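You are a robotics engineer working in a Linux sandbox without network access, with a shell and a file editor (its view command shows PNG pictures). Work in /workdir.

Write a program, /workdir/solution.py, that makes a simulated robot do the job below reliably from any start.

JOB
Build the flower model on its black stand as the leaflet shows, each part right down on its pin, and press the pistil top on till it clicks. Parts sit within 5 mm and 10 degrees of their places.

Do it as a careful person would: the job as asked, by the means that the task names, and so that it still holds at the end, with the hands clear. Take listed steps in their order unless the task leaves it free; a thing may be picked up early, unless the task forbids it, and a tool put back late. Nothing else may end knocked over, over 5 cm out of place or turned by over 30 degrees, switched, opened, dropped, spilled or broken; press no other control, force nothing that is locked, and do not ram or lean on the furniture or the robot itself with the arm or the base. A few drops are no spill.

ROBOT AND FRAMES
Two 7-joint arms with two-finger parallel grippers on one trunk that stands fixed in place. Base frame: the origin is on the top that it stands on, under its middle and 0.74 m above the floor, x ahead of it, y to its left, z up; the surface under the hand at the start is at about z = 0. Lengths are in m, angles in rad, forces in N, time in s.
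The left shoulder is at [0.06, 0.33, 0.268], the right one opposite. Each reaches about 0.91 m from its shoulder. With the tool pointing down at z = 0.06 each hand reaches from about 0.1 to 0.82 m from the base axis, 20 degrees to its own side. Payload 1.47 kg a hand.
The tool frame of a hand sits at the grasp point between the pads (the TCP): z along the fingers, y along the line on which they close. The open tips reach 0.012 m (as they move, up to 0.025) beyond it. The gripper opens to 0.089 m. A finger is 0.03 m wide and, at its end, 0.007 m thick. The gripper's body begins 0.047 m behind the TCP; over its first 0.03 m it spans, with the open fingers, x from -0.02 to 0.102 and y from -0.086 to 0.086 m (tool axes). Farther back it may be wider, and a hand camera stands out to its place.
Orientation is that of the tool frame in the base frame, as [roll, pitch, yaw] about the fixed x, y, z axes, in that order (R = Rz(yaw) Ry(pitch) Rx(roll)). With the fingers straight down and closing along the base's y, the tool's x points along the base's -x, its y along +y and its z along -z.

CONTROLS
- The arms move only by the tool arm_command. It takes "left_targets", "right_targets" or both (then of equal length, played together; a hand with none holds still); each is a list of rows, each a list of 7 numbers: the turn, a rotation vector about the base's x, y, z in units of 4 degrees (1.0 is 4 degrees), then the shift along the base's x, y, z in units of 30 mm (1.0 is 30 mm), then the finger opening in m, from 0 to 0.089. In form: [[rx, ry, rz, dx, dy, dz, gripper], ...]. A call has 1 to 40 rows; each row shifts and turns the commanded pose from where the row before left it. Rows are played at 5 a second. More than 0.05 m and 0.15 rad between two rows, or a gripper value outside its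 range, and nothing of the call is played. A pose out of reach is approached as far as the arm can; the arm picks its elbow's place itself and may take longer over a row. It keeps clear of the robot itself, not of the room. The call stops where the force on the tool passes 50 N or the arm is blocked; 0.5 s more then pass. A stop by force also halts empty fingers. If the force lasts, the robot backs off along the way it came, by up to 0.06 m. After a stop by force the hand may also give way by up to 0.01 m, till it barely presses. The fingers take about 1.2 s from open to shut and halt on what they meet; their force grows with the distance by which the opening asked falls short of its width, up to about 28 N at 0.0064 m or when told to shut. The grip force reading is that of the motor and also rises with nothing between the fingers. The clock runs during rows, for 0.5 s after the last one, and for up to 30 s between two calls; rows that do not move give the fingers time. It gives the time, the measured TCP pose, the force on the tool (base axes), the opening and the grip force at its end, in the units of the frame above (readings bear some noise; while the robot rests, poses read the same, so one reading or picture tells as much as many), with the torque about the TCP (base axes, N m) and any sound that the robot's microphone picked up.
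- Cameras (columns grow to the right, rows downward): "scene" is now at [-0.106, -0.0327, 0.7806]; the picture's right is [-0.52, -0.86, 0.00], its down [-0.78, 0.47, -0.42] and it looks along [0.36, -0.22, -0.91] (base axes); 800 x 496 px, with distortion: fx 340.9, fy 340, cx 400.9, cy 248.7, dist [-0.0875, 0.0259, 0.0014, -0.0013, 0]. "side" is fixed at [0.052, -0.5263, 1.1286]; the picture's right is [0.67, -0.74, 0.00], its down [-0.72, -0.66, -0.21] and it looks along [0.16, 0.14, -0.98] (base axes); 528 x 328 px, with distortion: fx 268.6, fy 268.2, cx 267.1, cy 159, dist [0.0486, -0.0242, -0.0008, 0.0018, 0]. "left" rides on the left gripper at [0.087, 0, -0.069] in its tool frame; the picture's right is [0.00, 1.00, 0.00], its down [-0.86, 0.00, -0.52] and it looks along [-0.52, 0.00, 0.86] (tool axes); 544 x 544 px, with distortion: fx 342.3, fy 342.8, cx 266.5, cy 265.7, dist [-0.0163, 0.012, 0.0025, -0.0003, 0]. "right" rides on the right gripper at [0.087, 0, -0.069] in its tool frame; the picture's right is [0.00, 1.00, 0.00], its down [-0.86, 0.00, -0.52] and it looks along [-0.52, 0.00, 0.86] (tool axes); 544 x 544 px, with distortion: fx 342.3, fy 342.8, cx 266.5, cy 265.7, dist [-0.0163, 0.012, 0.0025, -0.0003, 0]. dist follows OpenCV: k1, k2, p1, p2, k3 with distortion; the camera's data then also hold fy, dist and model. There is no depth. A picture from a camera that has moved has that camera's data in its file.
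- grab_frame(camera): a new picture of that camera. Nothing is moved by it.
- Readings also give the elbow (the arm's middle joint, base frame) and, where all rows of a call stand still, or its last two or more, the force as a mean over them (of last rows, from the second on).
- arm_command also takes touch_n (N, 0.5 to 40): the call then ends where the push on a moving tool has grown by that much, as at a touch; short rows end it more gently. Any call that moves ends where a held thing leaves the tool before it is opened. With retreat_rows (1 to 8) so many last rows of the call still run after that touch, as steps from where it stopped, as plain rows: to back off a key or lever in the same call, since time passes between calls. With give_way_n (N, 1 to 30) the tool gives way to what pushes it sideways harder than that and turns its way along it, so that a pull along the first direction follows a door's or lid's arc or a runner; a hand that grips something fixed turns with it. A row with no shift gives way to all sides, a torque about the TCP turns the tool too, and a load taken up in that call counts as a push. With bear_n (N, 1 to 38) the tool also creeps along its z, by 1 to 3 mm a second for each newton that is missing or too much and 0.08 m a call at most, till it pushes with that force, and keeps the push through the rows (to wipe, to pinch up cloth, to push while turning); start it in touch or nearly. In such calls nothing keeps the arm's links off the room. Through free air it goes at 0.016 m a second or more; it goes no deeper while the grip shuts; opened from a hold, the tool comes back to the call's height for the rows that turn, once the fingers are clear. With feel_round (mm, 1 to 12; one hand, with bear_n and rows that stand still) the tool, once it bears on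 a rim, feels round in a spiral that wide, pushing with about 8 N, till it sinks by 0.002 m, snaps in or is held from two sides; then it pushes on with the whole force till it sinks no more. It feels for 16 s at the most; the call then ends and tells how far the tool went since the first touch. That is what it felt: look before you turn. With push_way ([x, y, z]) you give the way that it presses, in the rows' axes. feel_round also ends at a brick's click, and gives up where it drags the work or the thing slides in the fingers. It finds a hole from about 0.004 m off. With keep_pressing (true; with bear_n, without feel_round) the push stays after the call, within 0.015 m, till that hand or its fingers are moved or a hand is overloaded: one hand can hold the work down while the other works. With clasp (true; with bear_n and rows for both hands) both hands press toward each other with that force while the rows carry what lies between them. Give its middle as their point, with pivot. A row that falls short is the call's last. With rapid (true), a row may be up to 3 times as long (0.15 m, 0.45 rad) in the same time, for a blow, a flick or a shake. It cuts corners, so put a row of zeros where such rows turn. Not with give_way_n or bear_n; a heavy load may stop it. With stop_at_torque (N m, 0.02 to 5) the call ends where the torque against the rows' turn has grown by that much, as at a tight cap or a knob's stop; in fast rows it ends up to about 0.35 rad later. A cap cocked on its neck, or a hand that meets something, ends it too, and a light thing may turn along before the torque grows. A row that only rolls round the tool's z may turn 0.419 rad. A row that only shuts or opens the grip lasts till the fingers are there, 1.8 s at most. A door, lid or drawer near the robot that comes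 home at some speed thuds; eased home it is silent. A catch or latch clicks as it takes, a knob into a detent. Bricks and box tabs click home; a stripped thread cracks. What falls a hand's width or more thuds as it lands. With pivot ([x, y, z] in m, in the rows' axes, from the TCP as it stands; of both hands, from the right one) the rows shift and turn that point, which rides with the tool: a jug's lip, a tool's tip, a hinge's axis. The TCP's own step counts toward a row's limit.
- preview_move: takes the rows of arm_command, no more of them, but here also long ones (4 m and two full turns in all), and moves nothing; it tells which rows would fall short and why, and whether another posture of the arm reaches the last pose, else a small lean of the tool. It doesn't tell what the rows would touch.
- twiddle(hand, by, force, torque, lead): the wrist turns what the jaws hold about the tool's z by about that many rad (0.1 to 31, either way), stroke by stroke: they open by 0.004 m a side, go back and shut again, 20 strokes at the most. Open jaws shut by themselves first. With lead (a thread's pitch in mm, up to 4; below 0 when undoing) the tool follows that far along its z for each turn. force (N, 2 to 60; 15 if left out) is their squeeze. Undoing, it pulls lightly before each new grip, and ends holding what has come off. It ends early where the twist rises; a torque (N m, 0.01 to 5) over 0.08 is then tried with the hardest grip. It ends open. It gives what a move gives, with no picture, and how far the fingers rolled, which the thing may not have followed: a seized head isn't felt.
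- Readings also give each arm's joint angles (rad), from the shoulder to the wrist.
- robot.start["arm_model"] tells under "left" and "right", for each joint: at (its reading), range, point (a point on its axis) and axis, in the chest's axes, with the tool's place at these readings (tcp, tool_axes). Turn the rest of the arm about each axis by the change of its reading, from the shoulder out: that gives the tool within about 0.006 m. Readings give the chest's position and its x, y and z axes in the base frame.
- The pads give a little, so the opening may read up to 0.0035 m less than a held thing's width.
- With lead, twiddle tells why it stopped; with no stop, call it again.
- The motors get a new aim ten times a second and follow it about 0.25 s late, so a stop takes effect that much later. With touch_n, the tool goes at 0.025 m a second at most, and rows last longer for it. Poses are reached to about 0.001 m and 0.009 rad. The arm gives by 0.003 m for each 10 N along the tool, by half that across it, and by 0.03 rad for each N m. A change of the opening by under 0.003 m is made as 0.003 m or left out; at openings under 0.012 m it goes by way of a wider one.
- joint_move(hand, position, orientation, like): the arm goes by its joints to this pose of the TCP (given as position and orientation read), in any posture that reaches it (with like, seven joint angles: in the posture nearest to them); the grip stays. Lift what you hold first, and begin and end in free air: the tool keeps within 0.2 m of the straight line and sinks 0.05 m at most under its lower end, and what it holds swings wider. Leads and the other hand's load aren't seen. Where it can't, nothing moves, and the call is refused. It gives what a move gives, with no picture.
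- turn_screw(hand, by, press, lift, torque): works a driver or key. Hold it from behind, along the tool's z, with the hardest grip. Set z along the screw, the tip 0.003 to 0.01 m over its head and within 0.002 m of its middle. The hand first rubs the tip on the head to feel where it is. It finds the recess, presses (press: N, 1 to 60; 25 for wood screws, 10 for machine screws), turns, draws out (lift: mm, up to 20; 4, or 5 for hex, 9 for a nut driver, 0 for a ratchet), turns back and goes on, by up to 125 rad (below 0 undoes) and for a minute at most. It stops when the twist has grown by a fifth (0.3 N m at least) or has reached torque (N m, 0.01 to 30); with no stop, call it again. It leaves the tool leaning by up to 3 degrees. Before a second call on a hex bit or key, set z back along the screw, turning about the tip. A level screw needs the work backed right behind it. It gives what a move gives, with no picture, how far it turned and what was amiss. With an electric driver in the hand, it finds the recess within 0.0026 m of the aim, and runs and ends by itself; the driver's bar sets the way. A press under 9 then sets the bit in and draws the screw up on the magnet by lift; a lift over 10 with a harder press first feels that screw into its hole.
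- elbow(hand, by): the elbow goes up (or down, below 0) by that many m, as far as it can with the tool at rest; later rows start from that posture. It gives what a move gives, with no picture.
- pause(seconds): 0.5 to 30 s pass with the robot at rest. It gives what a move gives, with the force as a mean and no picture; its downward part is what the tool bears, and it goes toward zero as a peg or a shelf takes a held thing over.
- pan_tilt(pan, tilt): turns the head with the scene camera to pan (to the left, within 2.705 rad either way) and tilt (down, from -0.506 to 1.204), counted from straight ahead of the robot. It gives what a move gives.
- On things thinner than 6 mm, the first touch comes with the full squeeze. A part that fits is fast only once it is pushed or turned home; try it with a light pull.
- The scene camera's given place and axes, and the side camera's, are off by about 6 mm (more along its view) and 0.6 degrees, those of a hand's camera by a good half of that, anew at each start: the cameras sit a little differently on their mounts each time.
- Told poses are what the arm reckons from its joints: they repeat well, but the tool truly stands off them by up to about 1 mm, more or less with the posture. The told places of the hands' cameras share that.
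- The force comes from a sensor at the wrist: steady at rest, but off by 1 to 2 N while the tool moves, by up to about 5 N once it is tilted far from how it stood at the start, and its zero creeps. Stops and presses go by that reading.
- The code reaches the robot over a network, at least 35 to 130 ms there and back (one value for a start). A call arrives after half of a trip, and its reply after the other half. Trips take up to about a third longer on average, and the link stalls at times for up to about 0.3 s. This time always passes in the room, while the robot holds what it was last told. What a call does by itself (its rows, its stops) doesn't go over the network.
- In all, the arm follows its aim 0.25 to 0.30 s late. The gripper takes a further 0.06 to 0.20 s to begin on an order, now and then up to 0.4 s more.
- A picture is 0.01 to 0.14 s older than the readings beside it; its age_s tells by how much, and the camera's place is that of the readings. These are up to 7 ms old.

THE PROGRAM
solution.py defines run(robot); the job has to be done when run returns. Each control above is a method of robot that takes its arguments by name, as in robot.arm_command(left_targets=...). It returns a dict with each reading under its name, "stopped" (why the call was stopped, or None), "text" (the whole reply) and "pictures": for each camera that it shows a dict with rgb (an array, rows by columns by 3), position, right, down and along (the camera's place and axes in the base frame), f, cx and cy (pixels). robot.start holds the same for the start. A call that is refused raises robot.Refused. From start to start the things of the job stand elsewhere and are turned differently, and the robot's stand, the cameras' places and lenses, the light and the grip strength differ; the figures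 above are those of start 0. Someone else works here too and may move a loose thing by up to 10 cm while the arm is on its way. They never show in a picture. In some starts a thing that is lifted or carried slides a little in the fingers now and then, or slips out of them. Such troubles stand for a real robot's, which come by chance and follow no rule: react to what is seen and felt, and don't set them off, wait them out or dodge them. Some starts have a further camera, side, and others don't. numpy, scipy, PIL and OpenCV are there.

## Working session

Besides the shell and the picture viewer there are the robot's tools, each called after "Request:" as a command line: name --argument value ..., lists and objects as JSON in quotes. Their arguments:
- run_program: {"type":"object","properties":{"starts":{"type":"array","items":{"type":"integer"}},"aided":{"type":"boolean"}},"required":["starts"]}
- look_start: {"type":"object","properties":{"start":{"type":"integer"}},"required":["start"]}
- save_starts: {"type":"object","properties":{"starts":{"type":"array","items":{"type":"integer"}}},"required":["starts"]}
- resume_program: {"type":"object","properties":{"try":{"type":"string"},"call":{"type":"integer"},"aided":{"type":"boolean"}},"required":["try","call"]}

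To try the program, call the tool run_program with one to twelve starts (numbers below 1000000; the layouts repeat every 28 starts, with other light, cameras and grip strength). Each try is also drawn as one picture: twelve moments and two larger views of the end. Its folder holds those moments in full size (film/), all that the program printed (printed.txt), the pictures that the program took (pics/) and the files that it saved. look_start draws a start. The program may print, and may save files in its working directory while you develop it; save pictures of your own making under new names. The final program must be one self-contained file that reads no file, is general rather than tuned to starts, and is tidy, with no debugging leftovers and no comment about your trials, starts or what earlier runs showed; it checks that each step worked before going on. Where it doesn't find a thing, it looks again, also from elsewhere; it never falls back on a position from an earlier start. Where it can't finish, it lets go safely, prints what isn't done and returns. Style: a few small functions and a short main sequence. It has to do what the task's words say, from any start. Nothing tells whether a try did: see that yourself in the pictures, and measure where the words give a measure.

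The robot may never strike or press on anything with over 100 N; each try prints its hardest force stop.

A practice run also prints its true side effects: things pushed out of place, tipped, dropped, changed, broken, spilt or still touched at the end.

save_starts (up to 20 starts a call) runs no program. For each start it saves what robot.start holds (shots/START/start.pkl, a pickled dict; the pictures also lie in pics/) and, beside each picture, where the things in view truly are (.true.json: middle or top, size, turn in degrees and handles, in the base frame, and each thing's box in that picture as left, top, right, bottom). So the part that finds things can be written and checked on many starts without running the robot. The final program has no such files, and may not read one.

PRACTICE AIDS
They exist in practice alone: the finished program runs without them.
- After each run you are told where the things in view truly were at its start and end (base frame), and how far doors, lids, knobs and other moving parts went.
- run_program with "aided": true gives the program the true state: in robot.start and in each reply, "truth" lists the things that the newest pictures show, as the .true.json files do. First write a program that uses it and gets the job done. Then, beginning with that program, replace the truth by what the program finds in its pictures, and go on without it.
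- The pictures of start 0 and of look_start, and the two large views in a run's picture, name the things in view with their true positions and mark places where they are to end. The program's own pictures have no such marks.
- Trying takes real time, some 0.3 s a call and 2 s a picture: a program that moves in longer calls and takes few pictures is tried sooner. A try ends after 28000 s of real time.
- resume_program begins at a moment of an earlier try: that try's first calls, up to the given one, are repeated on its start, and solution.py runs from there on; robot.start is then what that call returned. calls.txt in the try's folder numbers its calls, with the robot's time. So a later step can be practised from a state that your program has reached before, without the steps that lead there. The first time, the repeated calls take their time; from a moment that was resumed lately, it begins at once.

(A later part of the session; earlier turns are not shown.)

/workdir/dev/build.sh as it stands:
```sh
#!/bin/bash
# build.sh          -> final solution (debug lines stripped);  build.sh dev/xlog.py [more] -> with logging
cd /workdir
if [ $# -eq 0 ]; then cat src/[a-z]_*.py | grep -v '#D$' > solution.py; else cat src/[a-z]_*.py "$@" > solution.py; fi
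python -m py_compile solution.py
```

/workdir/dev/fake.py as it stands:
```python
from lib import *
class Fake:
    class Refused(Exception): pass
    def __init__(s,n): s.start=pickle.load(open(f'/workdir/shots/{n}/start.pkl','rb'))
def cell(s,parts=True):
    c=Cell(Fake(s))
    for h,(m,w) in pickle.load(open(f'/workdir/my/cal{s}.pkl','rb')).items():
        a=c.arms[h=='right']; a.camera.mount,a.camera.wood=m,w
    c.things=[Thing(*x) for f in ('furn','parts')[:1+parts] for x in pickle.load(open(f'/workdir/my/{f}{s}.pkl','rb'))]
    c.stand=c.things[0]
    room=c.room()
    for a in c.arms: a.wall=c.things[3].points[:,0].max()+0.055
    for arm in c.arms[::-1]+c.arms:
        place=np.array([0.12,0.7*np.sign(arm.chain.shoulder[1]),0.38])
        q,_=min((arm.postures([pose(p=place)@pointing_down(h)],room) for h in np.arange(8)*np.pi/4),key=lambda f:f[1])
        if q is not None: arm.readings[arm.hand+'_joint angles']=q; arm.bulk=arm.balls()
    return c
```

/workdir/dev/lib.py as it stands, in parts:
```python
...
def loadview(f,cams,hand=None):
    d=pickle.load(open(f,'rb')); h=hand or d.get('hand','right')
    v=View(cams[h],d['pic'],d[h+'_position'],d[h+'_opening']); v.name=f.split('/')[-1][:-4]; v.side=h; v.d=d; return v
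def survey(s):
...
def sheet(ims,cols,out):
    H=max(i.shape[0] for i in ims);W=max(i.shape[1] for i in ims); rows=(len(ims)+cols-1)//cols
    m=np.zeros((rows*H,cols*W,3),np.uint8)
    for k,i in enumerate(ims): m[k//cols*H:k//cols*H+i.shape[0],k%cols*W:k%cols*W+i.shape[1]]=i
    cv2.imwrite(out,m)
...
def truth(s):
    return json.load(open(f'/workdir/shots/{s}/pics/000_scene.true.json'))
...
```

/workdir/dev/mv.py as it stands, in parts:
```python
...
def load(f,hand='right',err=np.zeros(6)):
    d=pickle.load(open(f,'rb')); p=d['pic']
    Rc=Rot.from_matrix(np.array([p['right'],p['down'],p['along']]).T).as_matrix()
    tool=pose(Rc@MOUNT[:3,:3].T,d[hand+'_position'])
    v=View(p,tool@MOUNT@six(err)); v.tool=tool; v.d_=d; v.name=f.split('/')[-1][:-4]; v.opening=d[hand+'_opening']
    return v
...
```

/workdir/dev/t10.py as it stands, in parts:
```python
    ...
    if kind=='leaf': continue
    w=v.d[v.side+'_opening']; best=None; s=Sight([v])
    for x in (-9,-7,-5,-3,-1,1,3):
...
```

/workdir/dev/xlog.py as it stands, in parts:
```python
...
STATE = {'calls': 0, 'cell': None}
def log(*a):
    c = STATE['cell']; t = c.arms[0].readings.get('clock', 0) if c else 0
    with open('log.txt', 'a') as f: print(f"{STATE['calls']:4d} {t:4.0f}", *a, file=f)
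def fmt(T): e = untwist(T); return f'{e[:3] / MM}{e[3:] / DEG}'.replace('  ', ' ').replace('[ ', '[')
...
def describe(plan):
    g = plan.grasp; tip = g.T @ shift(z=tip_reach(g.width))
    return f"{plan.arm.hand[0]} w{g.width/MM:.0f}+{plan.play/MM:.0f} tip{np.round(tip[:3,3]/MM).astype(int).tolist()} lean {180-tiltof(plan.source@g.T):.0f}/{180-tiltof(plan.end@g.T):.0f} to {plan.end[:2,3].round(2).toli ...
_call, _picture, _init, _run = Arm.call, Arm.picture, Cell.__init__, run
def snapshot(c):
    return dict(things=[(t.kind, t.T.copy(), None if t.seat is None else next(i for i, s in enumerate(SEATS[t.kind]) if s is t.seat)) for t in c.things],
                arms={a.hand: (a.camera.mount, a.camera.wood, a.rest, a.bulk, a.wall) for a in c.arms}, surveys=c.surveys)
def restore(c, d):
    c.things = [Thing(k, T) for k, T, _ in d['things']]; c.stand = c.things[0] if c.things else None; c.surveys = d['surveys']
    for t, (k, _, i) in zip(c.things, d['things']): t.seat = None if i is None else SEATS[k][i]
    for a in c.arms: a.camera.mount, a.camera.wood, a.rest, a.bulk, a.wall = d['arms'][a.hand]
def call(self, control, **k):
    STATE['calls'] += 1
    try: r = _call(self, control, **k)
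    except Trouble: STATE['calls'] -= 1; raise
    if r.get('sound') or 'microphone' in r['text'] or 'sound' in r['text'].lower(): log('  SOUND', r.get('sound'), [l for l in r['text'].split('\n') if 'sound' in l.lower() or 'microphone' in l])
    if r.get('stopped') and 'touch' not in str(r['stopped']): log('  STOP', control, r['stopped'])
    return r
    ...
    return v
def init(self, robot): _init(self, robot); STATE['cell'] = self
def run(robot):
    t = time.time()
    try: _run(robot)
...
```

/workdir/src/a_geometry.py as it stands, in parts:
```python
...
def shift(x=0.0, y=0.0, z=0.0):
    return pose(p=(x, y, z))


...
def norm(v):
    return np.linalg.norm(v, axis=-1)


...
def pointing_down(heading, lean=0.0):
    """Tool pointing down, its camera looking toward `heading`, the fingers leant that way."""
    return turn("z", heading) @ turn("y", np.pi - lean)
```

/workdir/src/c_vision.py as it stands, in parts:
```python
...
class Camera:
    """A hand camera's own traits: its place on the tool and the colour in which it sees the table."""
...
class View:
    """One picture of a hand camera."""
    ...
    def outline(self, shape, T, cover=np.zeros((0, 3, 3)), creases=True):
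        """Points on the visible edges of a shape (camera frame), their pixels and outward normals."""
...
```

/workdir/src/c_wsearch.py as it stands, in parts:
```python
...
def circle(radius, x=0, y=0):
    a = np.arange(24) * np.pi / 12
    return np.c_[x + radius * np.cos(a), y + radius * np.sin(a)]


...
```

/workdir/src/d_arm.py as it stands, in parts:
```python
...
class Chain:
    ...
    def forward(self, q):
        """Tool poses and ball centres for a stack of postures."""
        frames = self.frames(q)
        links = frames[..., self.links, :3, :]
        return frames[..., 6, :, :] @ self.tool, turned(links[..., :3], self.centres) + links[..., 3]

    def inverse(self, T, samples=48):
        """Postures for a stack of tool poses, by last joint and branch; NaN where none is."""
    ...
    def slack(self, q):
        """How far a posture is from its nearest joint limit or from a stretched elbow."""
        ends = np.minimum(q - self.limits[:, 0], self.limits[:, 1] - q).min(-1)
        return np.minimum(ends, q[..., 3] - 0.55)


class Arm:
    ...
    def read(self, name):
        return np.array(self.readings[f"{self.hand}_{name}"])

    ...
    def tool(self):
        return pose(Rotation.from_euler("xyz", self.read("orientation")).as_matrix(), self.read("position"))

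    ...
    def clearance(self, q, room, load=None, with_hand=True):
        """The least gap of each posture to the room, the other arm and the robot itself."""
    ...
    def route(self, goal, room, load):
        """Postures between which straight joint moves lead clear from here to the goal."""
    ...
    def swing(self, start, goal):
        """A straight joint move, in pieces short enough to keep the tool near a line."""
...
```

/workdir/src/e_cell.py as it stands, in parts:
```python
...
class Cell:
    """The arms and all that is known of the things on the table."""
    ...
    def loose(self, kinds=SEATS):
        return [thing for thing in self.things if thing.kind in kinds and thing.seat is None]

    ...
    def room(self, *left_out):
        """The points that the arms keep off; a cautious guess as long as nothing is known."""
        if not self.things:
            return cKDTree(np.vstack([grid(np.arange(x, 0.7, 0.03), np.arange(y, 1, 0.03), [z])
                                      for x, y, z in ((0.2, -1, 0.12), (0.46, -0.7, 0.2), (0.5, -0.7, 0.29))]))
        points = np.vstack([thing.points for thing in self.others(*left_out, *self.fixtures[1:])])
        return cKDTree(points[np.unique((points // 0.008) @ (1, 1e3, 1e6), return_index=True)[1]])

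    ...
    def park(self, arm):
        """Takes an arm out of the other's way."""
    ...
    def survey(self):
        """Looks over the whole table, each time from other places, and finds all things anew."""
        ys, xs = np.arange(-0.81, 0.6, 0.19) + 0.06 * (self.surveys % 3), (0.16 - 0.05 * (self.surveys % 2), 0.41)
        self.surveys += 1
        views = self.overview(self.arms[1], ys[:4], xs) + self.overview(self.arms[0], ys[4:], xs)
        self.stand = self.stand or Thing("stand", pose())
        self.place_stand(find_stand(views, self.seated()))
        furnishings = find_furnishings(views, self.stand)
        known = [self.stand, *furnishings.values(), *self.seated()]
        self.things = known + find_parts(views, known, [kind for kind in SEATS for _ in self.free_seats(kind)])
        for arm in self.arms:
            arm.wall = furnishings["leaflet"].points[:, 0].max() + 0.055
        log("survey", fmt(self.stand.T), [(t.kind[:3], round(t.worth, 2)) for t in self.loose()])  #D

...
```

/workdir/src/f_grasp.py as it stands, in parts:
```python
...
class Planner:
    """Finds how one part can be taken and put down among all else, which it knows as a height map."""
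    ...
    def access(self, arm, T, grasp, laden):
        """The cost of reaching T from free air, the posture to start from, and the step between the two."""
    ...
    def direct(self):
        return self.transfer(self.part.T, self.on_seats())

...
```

View /workdir/runs/015_start12/film.png

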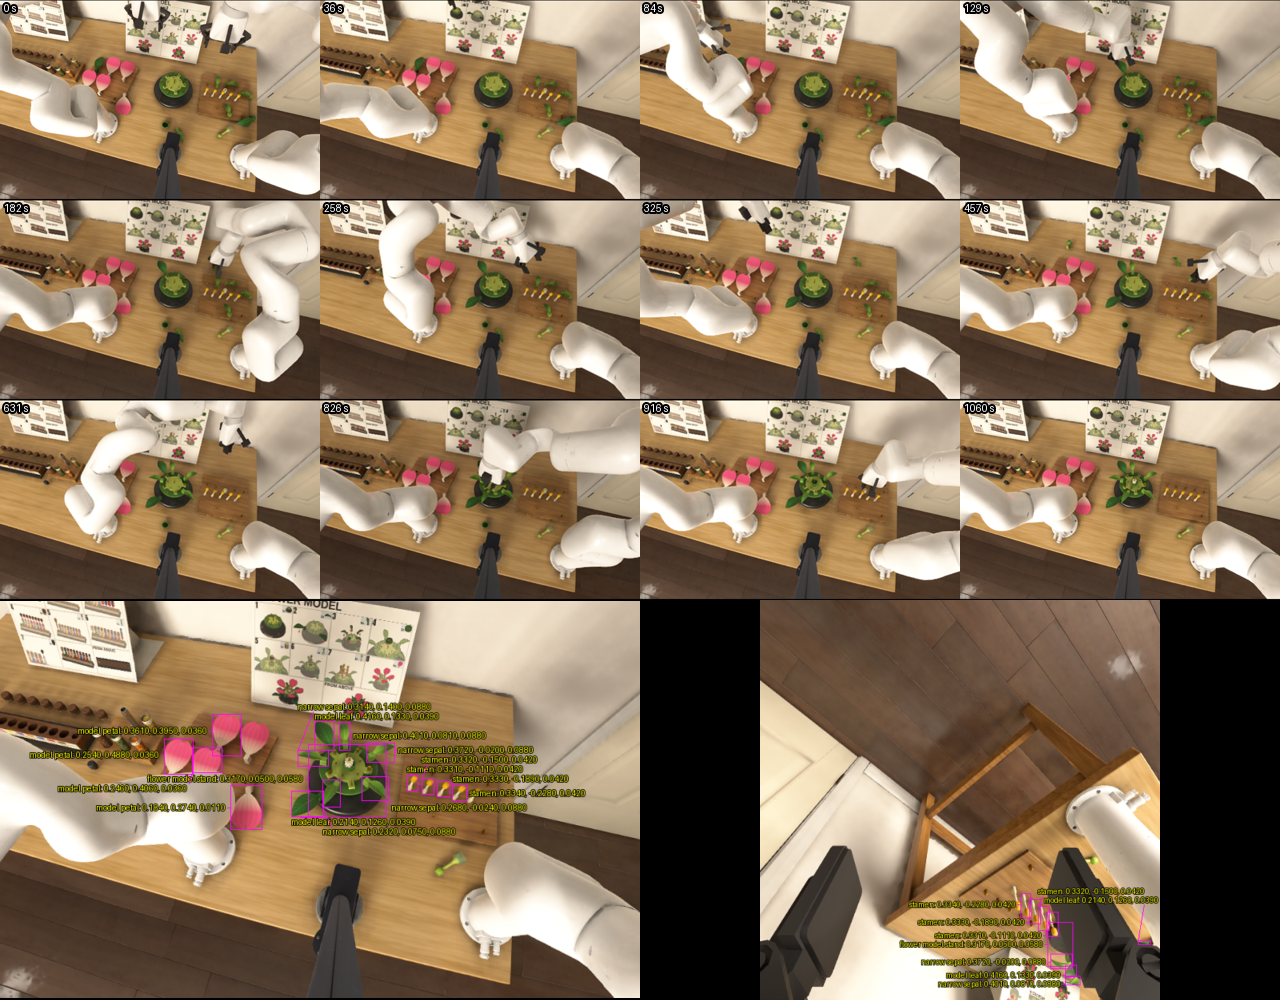

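```bash
cd /workdir && ls runs/015_start4/pics | sed -n 8,16p; cat >> dev/fake.py <<'E'
exec(open('/workdir/dev/xlog.py').read().split("_call, _picture")[0]); exec("def snapshot"+open('/workdir/dev/xlog.py').read().split("def snapshot")[1].split("def call(")[0])
def log(*a): print(*a)
class Run:
    """a logged try: r=Run('015_start4'); r.view(111); r.cell(111)"""
    def __init__(s,name):
        s.dir=f'/workdir/runs/{name}'; s.n=int(name.split('start')[1]); s.recs={}
        with open(s.dir+'/views.pkl','rb') as f:
            while True:
                try: d=pickle.load(f); s.recs[d['call']]=d
                except EOFError: break
        s.files=dict(zip(sorted(s.recs),[f for f in sorted(glob.glob(s.dir+'/pics/*.png')) if not os.path.basename(f).startswith('000')]))
    def view(s,k):
        d=s.recs[k]; cam=Camera(); h=d['hand']; cam.mount,cam.wood=s.recs[max(s.recs)]['arms'][h][:2]
        v=View(cam,dict(d['pic'],rgb=cv2.imread(s.files[k])[:,:,::-1].copy()),d[h+'_position'],d[h+'_opening']); v.name=f'v{k}'; v.d=d; v.side=h; return v
    def cell(s,k):
        k=min(j for j in s.recs if j>=k); d=s.recs[k]
        f=Fake.__new__(Fake); f.start=pickle.load(open(s.dir+'/start.pkl','rb')) if os.path.exists(s.dir+'/start.pkl') else Fake(s.n).start
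        c=Cell(f); restore(c,d); c.arms[0].readings.update({a:b for a,b in d.items() if a.startswith(('left','right'))})
        for a in c.arms: a.aim=a.tool
        return c
    def draw(s,k,kinds=None,things=None):
        v=s.view(k); c=s.cell(k); im=v.rgb[:,:,::-1].copy()
        for t in things or [t for t in c.things if kinds is None or t.kind in kinds]:
            for a in v.outline(t.shape,t.T,v.hand)[1][::2]: cv2.circle(im,tuple((a*16).round().astype(int)),10,(255,255,0),-1,cv2.LINE_AA,4)
        im=im[::-1,::-1].copy(); cv2.putText(im,v.name,(3,14),0,0.5,(255,0,0),1); return im
E
python - <<'E'
p='/workdir/dev/xlog.py'; s=open(p).read()
s=s.replace("    except Trouble: STATE['calls'] -= 1; raise","    except Trouble: STATE['calls'] -= 1; log('  REFUSED', control, np.round(self.posture, 2).tolist(), '->', np.round(k.get('like', []), 2).tolist(), self.tool[:3, 3].round(3).tolist(), np.round(k.get('position', []), 3).tolist()); raise")
s=s.replace("'touch' not in str(r['stopped'])","'as was asked' not in str(r['stopped'])")
s=s.replace("def init(self, robot): _init(self, robot); STATE['cell'] = self","def init(self, robot):\n    _init(self, robot); STATE['cell'] = self\n    pickle.dump({k: v for k, v in robot.start.items() if k != 'pictures'}, open('start.pkl', 'wb'))")
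s=s.replace("print(f\"{STATE['calls']:4d} {t:4.0f}\", *a, file=f)","print(f\"{STATE['calls']} {t:.0f}\", *a, file=f)")
open(p,'w').write(s)
E
sed -i 's/\[(t.kind\[:3\], round(t.worth, 2)) for t in self.loose()\])/" ".join(f"{t.kind[:3]}{100 * t.worth:.0f}" for t in self.loose()))/' src/e_cell.py
cd dev; python - <<'E'
from fake import *
r=Run('015_start4'); r2=Run('015_start12')
sheet([r.draw(111,['leaf']),r2.draw(361,['sepal']),r2.draw(494,['core','stand'])],3,'../my/m.png')
print(truth(0)['things'][:2] if isinstance(truth(0),dict) else truth(0)[:2])
E
grep -v "STOP arm" ../runs/015_start4/log.txt | cut -c1-150 | tail -22 | head -12; for s in 4 11 12; do tail -1 ../runs/015_start$s/log.txt; done
```

```text
000_side.png
006_right.json
006_right.png
008_right.json
008_right.png
011_right.json
011_right.png
013_right.json
013_right.png
[{'name': 'flower model stand', 'centre': [0.367, -0.257, 0.058], 'size': [0.2, 0.2, 0.116], 'yaw': 82.0, 'tilt': 0, 'foot_top_z': [0.0, 0.116], 'box': [345, 158, 419, 229]}, {'name': 'model leaf', 'centre': [0.383, 0.127, 0.014], 'size': [0.096, 0.047, 0.04], 'yaw': 123.0, 'tilt': 25, 'foot_top_z': [-0.024, 0.053], 'box': [232, 238, 259, 275]}]
 183  399 TROUBLE no free way for the left arm
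 183  399 leaf direct [0.1, 0.16, 0.01] l w45+11 tip[45, 0, 24] lean 17/0 to [0.31, 0.04]
 187  410   inspect leaf 2 0.63 moved [-0.3  0.2  0. ] tilt 18
 187  410   plan l w45+11 tip[45, 0, 24] lean 18/0 to [0.31, 0.04]
 187  410 TROUBLE no free way for the left arm
 187  410 leaf direct [0.1, 0.16, 0.01] l w45+11 tip[45, 0, 24] lean 18/0 to [0.31, 0.04]
 191  418   inspect leaf 2 0.68 moved [ 0.4  0.  -0. ] tilt 17
 191  418   plan l w45+11 tip[45, 0, 24] lean 17/0 to [0.31, 0.04]
 191  418 TROUBLE no free way for the left arm
 191  418 leaf direct [0.1, 0.16, 0.01] l w45+11 tip[45, 0, 24] lean 17/0 to [0.31, 0.04]
 195  429   inspect leaf 2 0.64 moved [-0.1 -0.1  0.2] tilt 18
 195  429   plan l w45+11 tip[45, 0, 24] lean 18/0 to [0.31, 0.04]
 205  458 END real 401 cpu 114
 465  947 END real 842 cpu 145
 570 1060 END real 945 cpu 109
```

View /workdir/my/m.png

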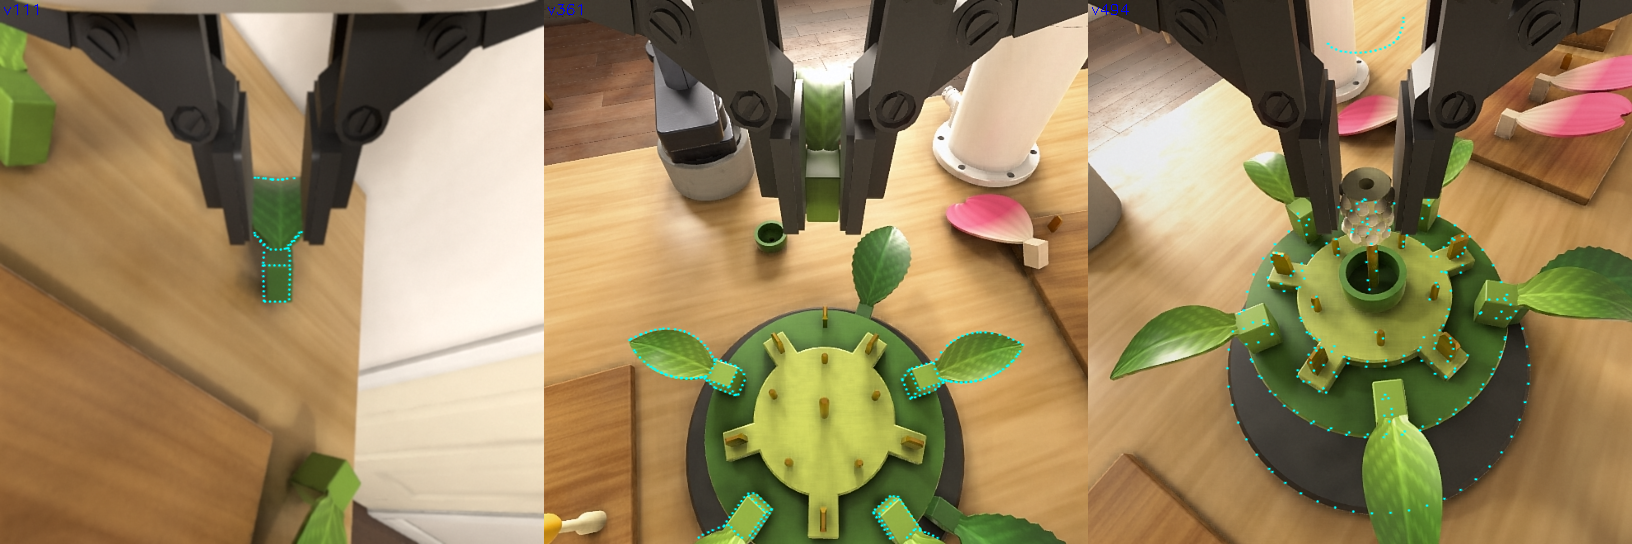

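```bash
cd /workdir/dev; cat > t16.py <<'E'
from fake import *
for name,k,kind in (('015_start4',187,'leaf'),('015_start12',542,'pistil'),('015_start12',546,'pistil')):
    r=Run(name); c=r.cell(k); part=c.loose([kind])[0]; P=Planner(c,part); plan=P.direct(); arm=plan.arm
    _,q,out=P.access(arm,plan.source,plan.grasp,False); room=c.room()
    print(name,describe(plan),'\n from',arm.posture,'\n to',q,out[:3,3],arm.clearance(np.array([arm.posture,q]),room))
    try:
        w=arm.route(q,room,None); print(np.array(w))
    except Trouble as e: print(e); print(arm.clearance(np.linspace(arm.posture,q,15),room)*1000)
print(arm.chain.limits.T)
E
python t16.py; sed -n 92,100p ../runs/015_start12/calls.txt; grep -i refus ../runs/015_start12/calls.txt | head -3
```

```text
015_start4 l w45+11 tip[45, 0, 24] lean 17/0 to [0.31, 0.04] 
 from [ 0.9 -0.2 -0.3  2.7  0.3  1.3  2.4] 
 to [ 0.1  0.7  2.2  2.8  2.3 -1.2 -0.2] [0.  0.  0.1] [0. 0.]
no free way for the left arm
[ 26.3  11.8  12.6  -5.1 -21.5 -35.4 -44.5 -47.8 -44.7 -43.3 -42.4 -28.5 -11.1  11.8  25.7]
015_start12 r w19+11 tip[-1, 0, 56] lean 25/72 to [0.32, 0.05] 
 from [-0.   0.4 -0.4  2.5 -2.7 -1.1 -1. ] 
 to [-0.2 -1.4  1.1  2.7 -2.4 -1.3  1. ] [0.  0.  0.1] [0. 0.]
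[[-0.   0.4 -0.4  2.5 -2.7 -1.1 -1. ]
 [-0.2 -1.4  1.1  2.7 -2.4 -1.3  1. ]]
015_start12 r w19+11 tip[-1, 0, 56] lean 25/72 to [0.32, 0.05] 
 from [ 1.5  0.5 -1.1  2.4 -2.7 -1.2  0.1] 
 to [-0.2 -1.3  1.2  2.7 -2.5 -1.2 -2. ] [0.  0.  0.1] [0.1 0. ]
[[ 1.5  0.5 -1.1  2.4 -2.7 -1.2  0.1]
 [-0.2 -1.3  1.2  2.7 -2.5 -1.2 -2. ]]
[[-3.1 -2.  -3.1 -0.1 -3.1 -1.7 -3.1]
 [ 3.1  2.1  3.1  3.2  3.1  3.1  3.1]]
92 182.1 s arm_command
93 185.1 s arm_command
94 186.3 s arm_command
95 188.7 s joint_move
96 190.5 s arm_command
97 190.6 s grab_frame
98 194.0 s joint_move
99 194.0 s grab_frame
100 197.2 s joint_move
```

```bash
cd /workdir; cat > dev/exp7.py <<'E'


def _run(robot):
    c = Cell(robot)
    recs = []
    with open('/workdir/runs/015_start12/views.pkl', 'rb') as f:
        while True:
            try: recs.append(pickle.load(f))
            except EOFError: break
    restore(c, next(d for d in recs if d['call'] >= 45))
    L, R = c.arms
    for a in c.arms: a.rest = None
    c.park(L); c.park(R); arm = R; room = c.room(); rng = np.random.default_rng(1); out = []
    for n in range(70):
        while True:
            a, r = rng.uniform(-1.6, 1.6), rng.uniform(0.11, 0.2)
            T = shift(0.06 + r * np.cos(a), -0.33 + r * np.sin(a), rng.uniform(0.1, 0.17)) @ pointing_down(rng.uniform(0, 6.3), rng.normal(0, 0.35))
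            q = arm.chain.inverse(T[None])[0]; q = q[arm.chain.slack(q) > 0.08]
            if len(q): q = q[arm.clearance(q, room) > 0.008]
            if len(q): break
        g = q[rng.integers(len(q))]
        try: way = arm.route(g, room, None)
        except Trouble: log('noroute', arm.posture, g); continue
        for a, b in zip(way, way[1:]):
            try: arm.swing(a, b); res = 'ok %.2f' % np.abs(arm.posture - b).max()
            except Trouble as e:
                res = 'refused ' + str(e)[-40:]
                for m in np.linspace(arm.posture, b, 9)[1:]:
                    try: arm.swing(arm.posture, m); res += ' +%.1f' % np.abs(arm.posture - m).max()
                    except Trouble: res += ' X'; out.append(('X', arm.posture, m)); break
            log('R', res, a, b, np.round(arm.clearance(np.array([b]), room) * 1000))
            out.append((res, a, b))
            if 'X' in res: break
    pickle.dump(out, open('out.pkl', 'wb'))
E
dev/build.sh dev/xlog.py dev/exp7.py
```

```text
(no output)
```

Request:
run_program --starts '[12]'

```text
start 12: the program ran to its end; ended at 533 s after 362 calls; force stops 0; side effects: none; picture: runs/016_start12/film.png
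truly, at the start (base frame, m): flower model stand middle [0.318, 0.051, 0.058], turned -178.0 degrees; model leaf middle [0.367, 0.478, 0.029], turned -5.0 degrees; model leaf middle [0.241, -0.328, 0.009], turned 110.0 degrees; narrow sepal middle [0.271, -0.228, 0.02], turned 29.0 degrees; model petal middle [0.254, 0.489, 0.036], turned -5.0 degrees; stamen middle [0.331, -0.111, 0.042], turned -89.0 degrees; narrow sepal middle [0.418, -0.164, 0.027], turned 1.0 degrees; model petal middle [0.246, 0.406, 0.036], turned -5.0 degrees; stamen middle [0.332, -0.15, 0.042], turned -89.0 degrees; narrow sepal middle [0.377, -0.32, 0.014], turned 88.0 degrees; model petal middle [0.184, 0.274, 0.011], turned -169.0 degrees; stamen middle [0.333, -0.189, 0.042], turned -89.0 degrees; narrow sepal middle [0.42, -0.248, 0.02], turned -82.0 degrees; model petal middle [0.361, 0.395, 0.036], turned -5.0 degrees; stamen middle [0.334, -0.228, 0.042], turned -89.0 degrees; narrow sepal middle [0.093, -0.027, 0.01], turned -141.0 degrees
truly, at the end (base frame, m): flower model stand middle [0.318, 0.051, 0.058], turned -178.0 degrees; model leaf middle [0.367, 0.478, 0.029], turned -5.0 degrees; model leaf middle [0.241, -0.328, 0.009], turned 110.0 degrees; narrow sepal middle [0.271, -0.228, 0.02], turned 29.0 degrees; model petal middle [0.254, 0.489, 0.036], turned -5.0 degrees; stamen middle [0.331, -0.111, 0.042], turned -89.0 degrees; narrow sepal middle [0.418, -0.164, 0.027], turned 1.0 degrees; model petal middle [0.246, 0.406, 0.036], turned -5.0 degrees; stamen middle [0.332, -0.15, 0.042], turned -89.0 degrees; narrow sepal middle [0.377, -0.32, 0.014], turned 88.0 degrees; model petal middle [0.184, 0.274, 0.011], turned -169.0 degrees; stamen middle [0.333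, -0.189, 0.042], turned -89.0 degrees; narrow sepal middle [0.42, -0.248, 0.02], turned -82.0 degrees; model petal middle [0.361, 0.395, 0.036], turned -5.0 degrees; stamen middle [0.334, -0.228, 0.042], turned -89.0 degrees; narrow sepal middle [0.093, -0.027, 0.01], turned -141.0 degrees
```

```bash
cd /workdir; f=runs/016_start12/log.txt; grep -c "R ok" $f; grep -c "R refused" $f; grep -c noroute $f; grep "R ok" $f | awk '$5>0.15' | cut -c1-140 | head; grep "R refused" $f | sed 's/refused.*moved//' | cut -c1-170 | head -30; grep -c STOP $f
```

```text
89
27
15
98 166 R ok 0.47 [-0.8  1.3  2.   2.5 -0.6  1.6  1.2] [-0.8  1.4  1.9  1.9 -0.9  0.7  1.2] [69.]
129 216 R ok 1.59 [-0.2 -1.4  0.8  3.   0.6  1.4 -2.2] [-1.4  0.9  2.1  1.8  2.3 -0.1  0.5] [44.]
202 350 R ok 1.40 [-1.7  0.4  2.3  2.7  2.8 -0.8 -1.9] [-1.4  1.7  2.6  1.7  1.1  1.  -2. ] [185.]
225 393 R ok 0.69 [-1.   1.3  2.6  2.5  0.6  1.8 -1.4] [-1.3  1.5  2.4  2.5  1.2  0.7 -1.1] [178.]
12 20 R  +0.0 +0.0 +0.0 +0.0 +0.0 +0.0 X [-1.6  0.5  2.1  2.8  1.7 -0.6  1.3] [-1.7  0.8  2.5  3.   2.1 -1.   1.9] [20.]
12 20 R  X [-1.6  0.7  2.3  3.   2.  -0.9  1.7] [-2.2  1.9  2.3  3.  -0.7  1.9  2.1] [11.]
23 38 R  +0.0 +0.0 +0.0 +0.0 +0.0 +0.1 +0.1 X [ 0.8  0.6 -1.6  2.8 -1.2 -0.9  1.3] [ 1.9  0.6 -2.6  2.9 -2.7 -0.9  0.4] [12.]
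32 50 R  +0.0 +0.0 +0.1 +0.1 +0.1 +0.0 +0.0 X [-0.1  0.4 -0.8  3.  -0.9 -1.5  1.5] [-1.8  0.9  2.2  2.6  2.5 -1.2  2.6] [37.]
43 74 R  +0.0 X [-0.8  1.   1.9  2.6  2.4 -1.2  1.6] [-0.8  1.   2.1  2.7  2.5 -1.3  1.6] [16.]
53 87 R  +0.0 +0.1 +0.1 +0.0 +0.1 +0.1 +0.1 X [-0.9  0.3  2.3  2.3  1.1 -0.7  1.1] [-2.8 -0.9  0.8  2.7 -2.5 -1.2  0.1] [27.]
64 107 R  +0.0 +0.0 +0.0 +0.0 +0.0 +0.0 +0.0 X [-0.3  0.9  2.   1.7  1.1 -0.7  2.5] [-1.4  0.7  2.2  2.8  2.5 -0.9  2.5] [38.]
78 132 R  +0.1 +0.1 +0.1 +0.1 +0.1 X [-1.5 -0.3 -0.4  2.7 -2.3 -0.9 -1.6] [-2.6 -1.1  0.8  2.8 -2.3 -1.4 -2.1] [23.]
89 149 R  +0.0 +0.0 +0.0 +0.0 +0.0 +0.0 +0.0 X [-1.   0.3 -2.4  2.7  2.4 -1.2  1.5] [-1.6  0.5 -2.9  2.8  2.9 -0.8  1.8] [18.]
110 184 R  +0.0 +0.1 +0.0 +0.0 +0.0 +0.0 X [ 0.9 -1.2 -1.3  2.7  2.2 -1.4  1.5] [ 0.2 -0.6 -0.5  2.8  2.9 -0.9 -1.2] [10.]
119 198 R  +0.1 +0.1 +0.1 +0.1 X [-1.  -0.6 -0.3  2.7  0.8 -1.2  0.2] [-2.5 -1.4  1.   3.  -2.1 -1.5 -0.1] [8.]
127 209 R  +0.0 +0.0 +0.1 +0.1 +0.0 +0.0 +0.0 X [-0.9 -0.3  1.   2.6 -0.6 -0.5 -1.3] [-0.1 -1.5  0.8  3.1  0.8  1.6 -2.4] [40.]
137 227 R  +0.0 +0.0 +0.0 +0.0 +0.0 +0.0 +0.0 X [-1.4  0.9  2.1  1.8  2.3 -0.1  0.5] [-2.9  1.2  2.   2.7  2.4 -1.3  1.9] [27.]
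167 279 R  +0.0 +0.0 +0.0 +0.0 +0.0 +0.0 X [ 0.5 -1.7  0.2  3.   0.5  1.6 -0.2] [ 0.6 -1.7  0.9  3.   1.   1.8 -0.2] [34.]
184 312 R  +0.0 +0.0 +0.0 +0.1 +0.0 X [ 0.  -1.5 -1.1  3.  -0.7  1.5  1.6] [ 0.1 -0.7  0.7  3.   2.7 -0.7  1.9] [9.]
193 329 R  +0.0 +0.0 +0.0 +0.0 X [-0.3 -0.4  0.2  2.7 -2.9 -0.8  2.2] [-1.  -0.7  1.   2.8 -2.4 -1.  -0.3] [20.]
208 358 R  +0.0 +0.0 +0.0 +0.0 +0.0 X [-1.4  1.7  2.6  1.7  1.1  1.  -2. ] [-1.9  1.4  2.   2.8 -0.9  1.8 -2.4] [30.]
215 369 R  +0.0 +0.0 +0.0 +0.0 +0.0 X [ 2.   0.5  2.6  2.4 -0.7  1.9 -2.7] [ 2.3  1.   2.5  2.8 -0.3  1.6 -2.6] [9.]
223 386 R  +0.0 +0.0 +0.0 +0.0 +0.0 +0.0 +0.0 X [ 1.8  0.4  2.5  2.4 -0.5  2.1 -2.6] [-0.1  1.3  2.8  2.5 -0.4  2.1 -1.7] [42.]
233 402 R  +0.1 +0.1 +0.1 +0.1 +0.1 +0.1 +0.1 X [-1.3  1.5  2.4  2.5  1.2  0.7 -1.1] [-2.8  0.7  2.7  2.8  2.6 -1.  -1.4] [18.]
247 425 R  +0.0 +0.0 +0.0 +0.0 +0.0 X [ 0.3  0.5 -0.4  2.7 -0.4 -1.1  2.7] [-1.   0.7  1.6  2.9  1.5 -1.5  2.2] [53.]
252 436 R  +0.0 +0.0 X [-1.1 -0.6  0.7  2.8 -2.5 -0.8  0.4] [-1.  -0.6  0.9  2.8 -2.5 -0.9  0.3] [22.]
262 450 R  +0.1 +0.1 +0.1 +0.1 +0.1 +0.1 +0.1 X [-1.  -0.5  0.7  2.8 -2.5 -0.8  0.4] [ 2.2 -1.  -0.5  3.   2.3 -1.   1.3] [14.]
276 472 R  +0.0 +0.0 +0.0 +0.0 +0.1 +0.0 X [ 0.7  0.8 -1.6  2.6 -2.4 -1.  -0.9] [-0.2 -0.3 -0.4  2.7 -2.9 -0.9 -2.3] [21.]
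290 497 R  +0.0 +0.0 +0.0 +0.0 +0.0 +0.0 +0.0 X [-1.5  0.3  1.8  2.6  0.6 -0.7  1.1] [-2.2  0.6  2.   2.8  2.3 -1.1 -0.1] [32.]
306 525 R  +0.0 +0.1 +0.1 +0.0 +0.0 +0.0 +0.0 X [-0.6 -1.   0.5  3.   0.5  1.5 -0. ] [-0.9 -0.6  0.4  2.8 -2.9 -0.9  1.9] [11.]
308 532 R  X [-1.4  0.4  2.9  2.8  2.6 -0.9  2.4] [-0.5  0.4  1.   2.9  1.3 -1.3  1.4] [52.]
0
```

```bash
cd /workdir/dev; cat > t17.py <<'E'
from fake import *
np.set_printoptions(precision=2)
out=pickle.load(open('../runs/016_start12/out.pkl','rb')); r=Run('015_start12'); c=r.cell(45); arm=c.arms[1]; room=c.room()
bad=np.array([o[2] for o in out if o[0]=='X']); good=np.array([o[1] for o in out]+[o[2] for o in out if o[0].startswith('ok 0.0')])
def feats(q):
    T,C=arm.chain.forward(q); R=arm.chain.radii
    B=np.concatenate([C,np.broadcast_to(arm.column[:,:3],(len(q),4,3))],1); Rb=np.r_[R,arm.column[:,3]]
    return norm(C[:,:,None]-B[:,None])-R[:,None]-Rb, C, T
G,CG,TG=feats(good); Bd,CB,TB=feats(bad)
lo=G.min(0); below=(Bd<lo-0.0005); left=np.ones(len(bad),bool)
while True:
    cnt=below[left].sum(0); i,j=np.unravel_index(cnt.argmax(),cnt.shape)
    if cnt.max()==0: break
    print(i,j,'good min %.0f'%(lo[i,j]*1e3),np.sort(Bd[left&below[:,i,j],i,j]*1e3).round()); left&=~below[:,i,j]
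print(bad[left]); 
print('wrist-col',np.sort(G[:,11:,27:].min((1,2))*1e3).round()[:25], np.sort(Bd[:,11:,27:].min((1,2))*1e3).round())
print('hand-col',np.sort(G[:,15:,27:].min((1,2))*1e3).round()[:25], np.sort(Bd[:,15:,27:].min((1,2))*1e3).round())
print('j4',np.sort(good[:,3])[-12:],np.sort(bad[:,3]))
print(np.c_[bad,norm(TB[:,:2,3]-(0.06,-0.33)),TB[:,2,3],TB[:,2,2]])
E
python t17.py
```

```text
3 15 good min 71 [52. 60. 64. 70.]
3 16 good min 76 [57. 65. 74.]
1 8 good min 111 [109. 109.]
1 19 good min 5 [-6.  4.]
17 30 good min 27 [12. 20.]
18 30 good min 34 [27. 33.]
19 28 good min 66 [54. 56.]
1 11 good min 15 [14.]
1 17 good min 15 [13.]
1 22 good min 13 [12.]
1 24 good min 21 [17.]
9 21 good min 104 [97.]
[[-1.71  0.9   2.34  2.96  1.66 -0.56  1.8 ]
 [-0.81  0.99  1.95  2.63  2.42 -1.19  1.59]
 [-1.43  0.75  2.18  2.77  2.54 -0.85  2.5 ]
 [-1.04 -0.56  0.76  2.82 -2.49 -0.86  0.36]
 [-1.28  0.37  2.64  2.86  2.42 -0.97  2.3 ]]
wrist-col [ 1.  1. 11. 12. 12. 13. 13. 14. 14. 14. 15. 15. 18. 18. 19. 19. 20. 20. 23. 23. 23. 23. 23. 23. 25.] [-3. -1.  1.  3.  6.  7. 23. 23. 26. 31. 32. 34. 38. 39. 40. 40. 56. 57. 58. 61. 68. 72. 81. 83. 84. 94. 97.]
hand-col [ 1.  1. 11. 12. 12. 13. 13. 14. 14. 14. 15. 15. 18. 18. 19. 19. 20. 20. 23. 23. 23. 23. 25. 25. 25.] [ -3.  -1.   1.   3.   6.   7.  23.  23.  26.  31.  32.  34.  38.  39.  40.  40.  56.  57.  58.  61.  68.  81.  84.  84.  97. 124. 155.]
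j4 [3.02 3.02 3.02 3.02 3.02 3.02 3.04 3.05 3.05 3.05 3.06 3.07] [2.48 2.61 2.63 2.64 2.7  2.73 2.73 2.74 2.76 2.77 2.77 2.81 2.82 2.83 2.83 2.84 2.84 2.85 2.86 2.86 2.96 2.96 2.98 2.99 3.03 3.05 3.05]
[[-1.68  0.76  2.41  2.99  2.07 -0.92  1.81  0.22  0.11 -0.94]
 [-1.71  0.9   2.34  2.96  1.66 -0.56  1.8   0.32  0.15 -0.76]
 [ 1.86  0.56 -2.61  2.86 -2.71 -0.9   0.43  0.13  0.12 -1.  ]
 [-1.79  0.86  2.21  2.64  2.47 -1.16  2.63  0.2   0.17 -1.  ]
 [-0.81  0.99  1.95  2.63  2.42 -1.19  1.59  0.18  0.13 -0.97]
 [-2.81 -0.87  0.84  2.74 -2.48 -1.19  0.06  0.17  0.16 -1.  ]
 [-1.43  0.75  2.18  2.77  2.54 -0.85  2.5   0.18  0.11 -0.98]
 [-2.28 -0.91  0.53  2.81 -2.31 -1.25 -2.    0.21  0.2  -0.93]
 [-1.62  0.52 -2.85  2.83  2.91 -0.85  1.77  0.15  0.14 -0.95]
 [ 0.31 -0.72 -0.6   2.77  2.79 -0.99 -0.83  0.14  0.16 -1.  ]
 [-2.31 -1.29  0.88  2.96 -1.87 -1.4  -0.05  0.24  0.15 -0.91]
 [-0.13 -1.54  0.79  3.05  0.82  1.63 -2.38  0.17  0.13 -1.  ]
 [-2.88  1.24  1.98  2.73  2.42 -1.29  1.89  0.14  0.13 -0.94]
 [ 0.61 -1.72  0.85  3.03  0.91  1.73 -0.18  0.18  0.14 -1.  ]
 [ 0.08 -0.8   0.5   3.05  2.29 -0.41  1.86  0.27  0.18 -0.66]
 [-0.72 -0.61  0.73  2.76 -2.61 -0.95  0.64  0.17  0.13 -1.  ]
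 [-2.01  1.31  2.08  2.61 -0.52  1.8  -2.49  0.17  0.19 -0.86]
 [ 2.26  0.86  2.55  2.73 -0.39  1.72 -2.64  0.15  0.19 -0.88]
 [-0.08  1.29  2.79  2.48 -0.37  2.06 -1.7   0.13  0.32 -0.99]
 [-2.82  0.7   2.69  2.83  2.59 -1.01 -1.4   0.16  0.16 -0.98]
 [-0.83  0.68  1.3   2.85  1.23 -1.49  2.24  0.35  0.12 -0.62]
 [-1.04 -0.56  0.76  2.82 -2.49 -0.86  0.36  0.17  0.11 -0.99]
 [ 2.21 -1.01 -0.53  2.98  2.28 -1.02  1.28  0.19  0.15 -0.94]
 [-0.06 -0.2  -0.55  2.7  -2.87 -0.93 -2.09  0.14  0.13 -0.9 ]
 [-2.24  0.57  1.99  2.84  2.28 -1.09 -0.06  0.17  0.1  -0.94]
 [-0.92 -0.63  0.37  2.84 -2.89 -0.93  1.89  0.12  0.14 -1.  ]
 [-1.28  0.37  2.64  2.86  2.42 -0.97  2.3   0.18  0.13 -0.9 ]]
```

```bash
cd /workdir/dev; cat >> t17.py <<'E'
print('----')
groups={'fore-sh':(slice(8,11),slice(0,4)),'wrist-sh':(slice(11,13),slice(0,4)),'flange-sh':(slice(13,15),slice(0,6)),'hand-sh':(slice(15,27),slice(0,6)),'hand-col':(slice(11,27),slice(27,31)),'cam-fore':(slice(19,22),slice(8,13))}
FG=np.array([G[:,a,b].min((1,2)) for a,b in groups.values()]).T*1e3; FB=np.array([Bd[:,a,b].min((1,2)) for a,b in groups.values()]).T*1e3
print(list(groups)); print(np.percentile(FG,[0,3,10,25,50],axis=0).round()); print(np.c_[FB.round(),bad[:,1:6]])
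E
python t17.py | sed -n '/----/,$p'
```

```text
----
['fore-sh', 'wrist-sh', 'flange-sh', 'hand-sh', 'hand-col', 'cam-fore']
[[  3.   6.  -1. -16.   1.  67.]
 [ 21.  21.  13.  -6.  14.  68.]
 [ 32.  40.  22.   7.  23.  71.]
 [ 43.  80.  43.  20.  47.  73.]
 [ 51. 114.  76.  47.  86.  75.]]
[[ 30.    28.     8.    20.    32.    84.     0.76   2.41   2.99   2.07  -0.92]
 [ 30.    23.    39.    94.    94.    84.     0.9    2.34   2.96   1.66  -0.56]
 [ 44.    90.     6.   -13.    -3.    72.     0.56  -2.61   2.86  -2.71  -0.9 ]
 [ 53.   126.    67.    12.    57.    71.     0.86   2.21   2.64   2.47  -1.16]
 [ 50.   119.    68.    10.    56.    85.     0.99   1.95   2.63   2.42  -1.19]
 [ 47.   101.    40.     2.    34.    74.    -0.87   0.84   2.74  -2.48  -1.19]
 [ 42.    91.    28.    13.    40.    71.     0.75   2.18   2.77   2.54  -0.85]
 [ 48.    93.    44.    15.    58.    79.    -0.91   0.53   2.81  -2.31  -1.25]
 [ 52.   103.    41.    22.     3.    85.     0.52  -2.85   2.83   2.91  -0.85]
 [ 49.   114.    26.    -8.     1.    74.    -0.72  -0.6    2.77   2.79  -0.99]
 [ 29.    23.    25.    19.    81.    74.    -1.29   0.88   2.96  -1.87  -1.4 ]
 [ 13.    15.    43.    18.    26.    73.    -1.54   0.79   3.05   0.82   1.63]
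 [ 43.    91.    43.     2.    39.    82.     1.24   1.98   2.73   2.42  -1.29]
 [ 17.    16.    42.    22.    68.    73.    -1.72   0.85   3.03   0.91   1.73]
 [ 28.    14.    26.    60.    72.    83.    -0.8    0.5    3.05   2.29  -0.41]
 [ 47.   105.    30.     4.    23.    73.    -0.61   0.73   2.76  -2.61  -0.95]
 [ 53.   133.   124.     4.    84.    71.     1.31   2.08   2.61  -0.52   1.8 ]
 [ 53.   126.   111.    -6.    61.    71.     0.86   2.55   2.73  -0.39   1.72]
 [ 78.   205.   161.    17.    97.    87.     1.29   2.79   2.48  -0.37   2.06]
 [ 48.   100.    23.    -7.    38.    82.     0.7    2.69   2.83   2.59  -1.01]
 [ 32.    41.    65.   133.    83.    67.     0.68   1.3    2.85   1.23  -1.49]
 [ 42.    82.    20.     7.    31.    73.    -0.56   0.76   2.82  -2.49  -0.86]
 [ 35.    45.    -4.   -10.    -1.    80.    -1.01  -0.53   2.98   2.28  -1.02]
 [ 56.   126.    61.    36.     6.    77.    -0.2   -0.55   2.7   -2.87  -0.93]
 [ 34.    55.    21.     7.    23.    74.     0.57   1.99   2.84   2.28  -1.09]
 [ 49.   110.    16.   -14.     7.    82.    -0.63   0.37   2.84  -2.89  -0.93]
 [ 45.    83.    22.    -0.    40.    74.     0.37   2.64   2.86   2.42  -0.97]]
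```

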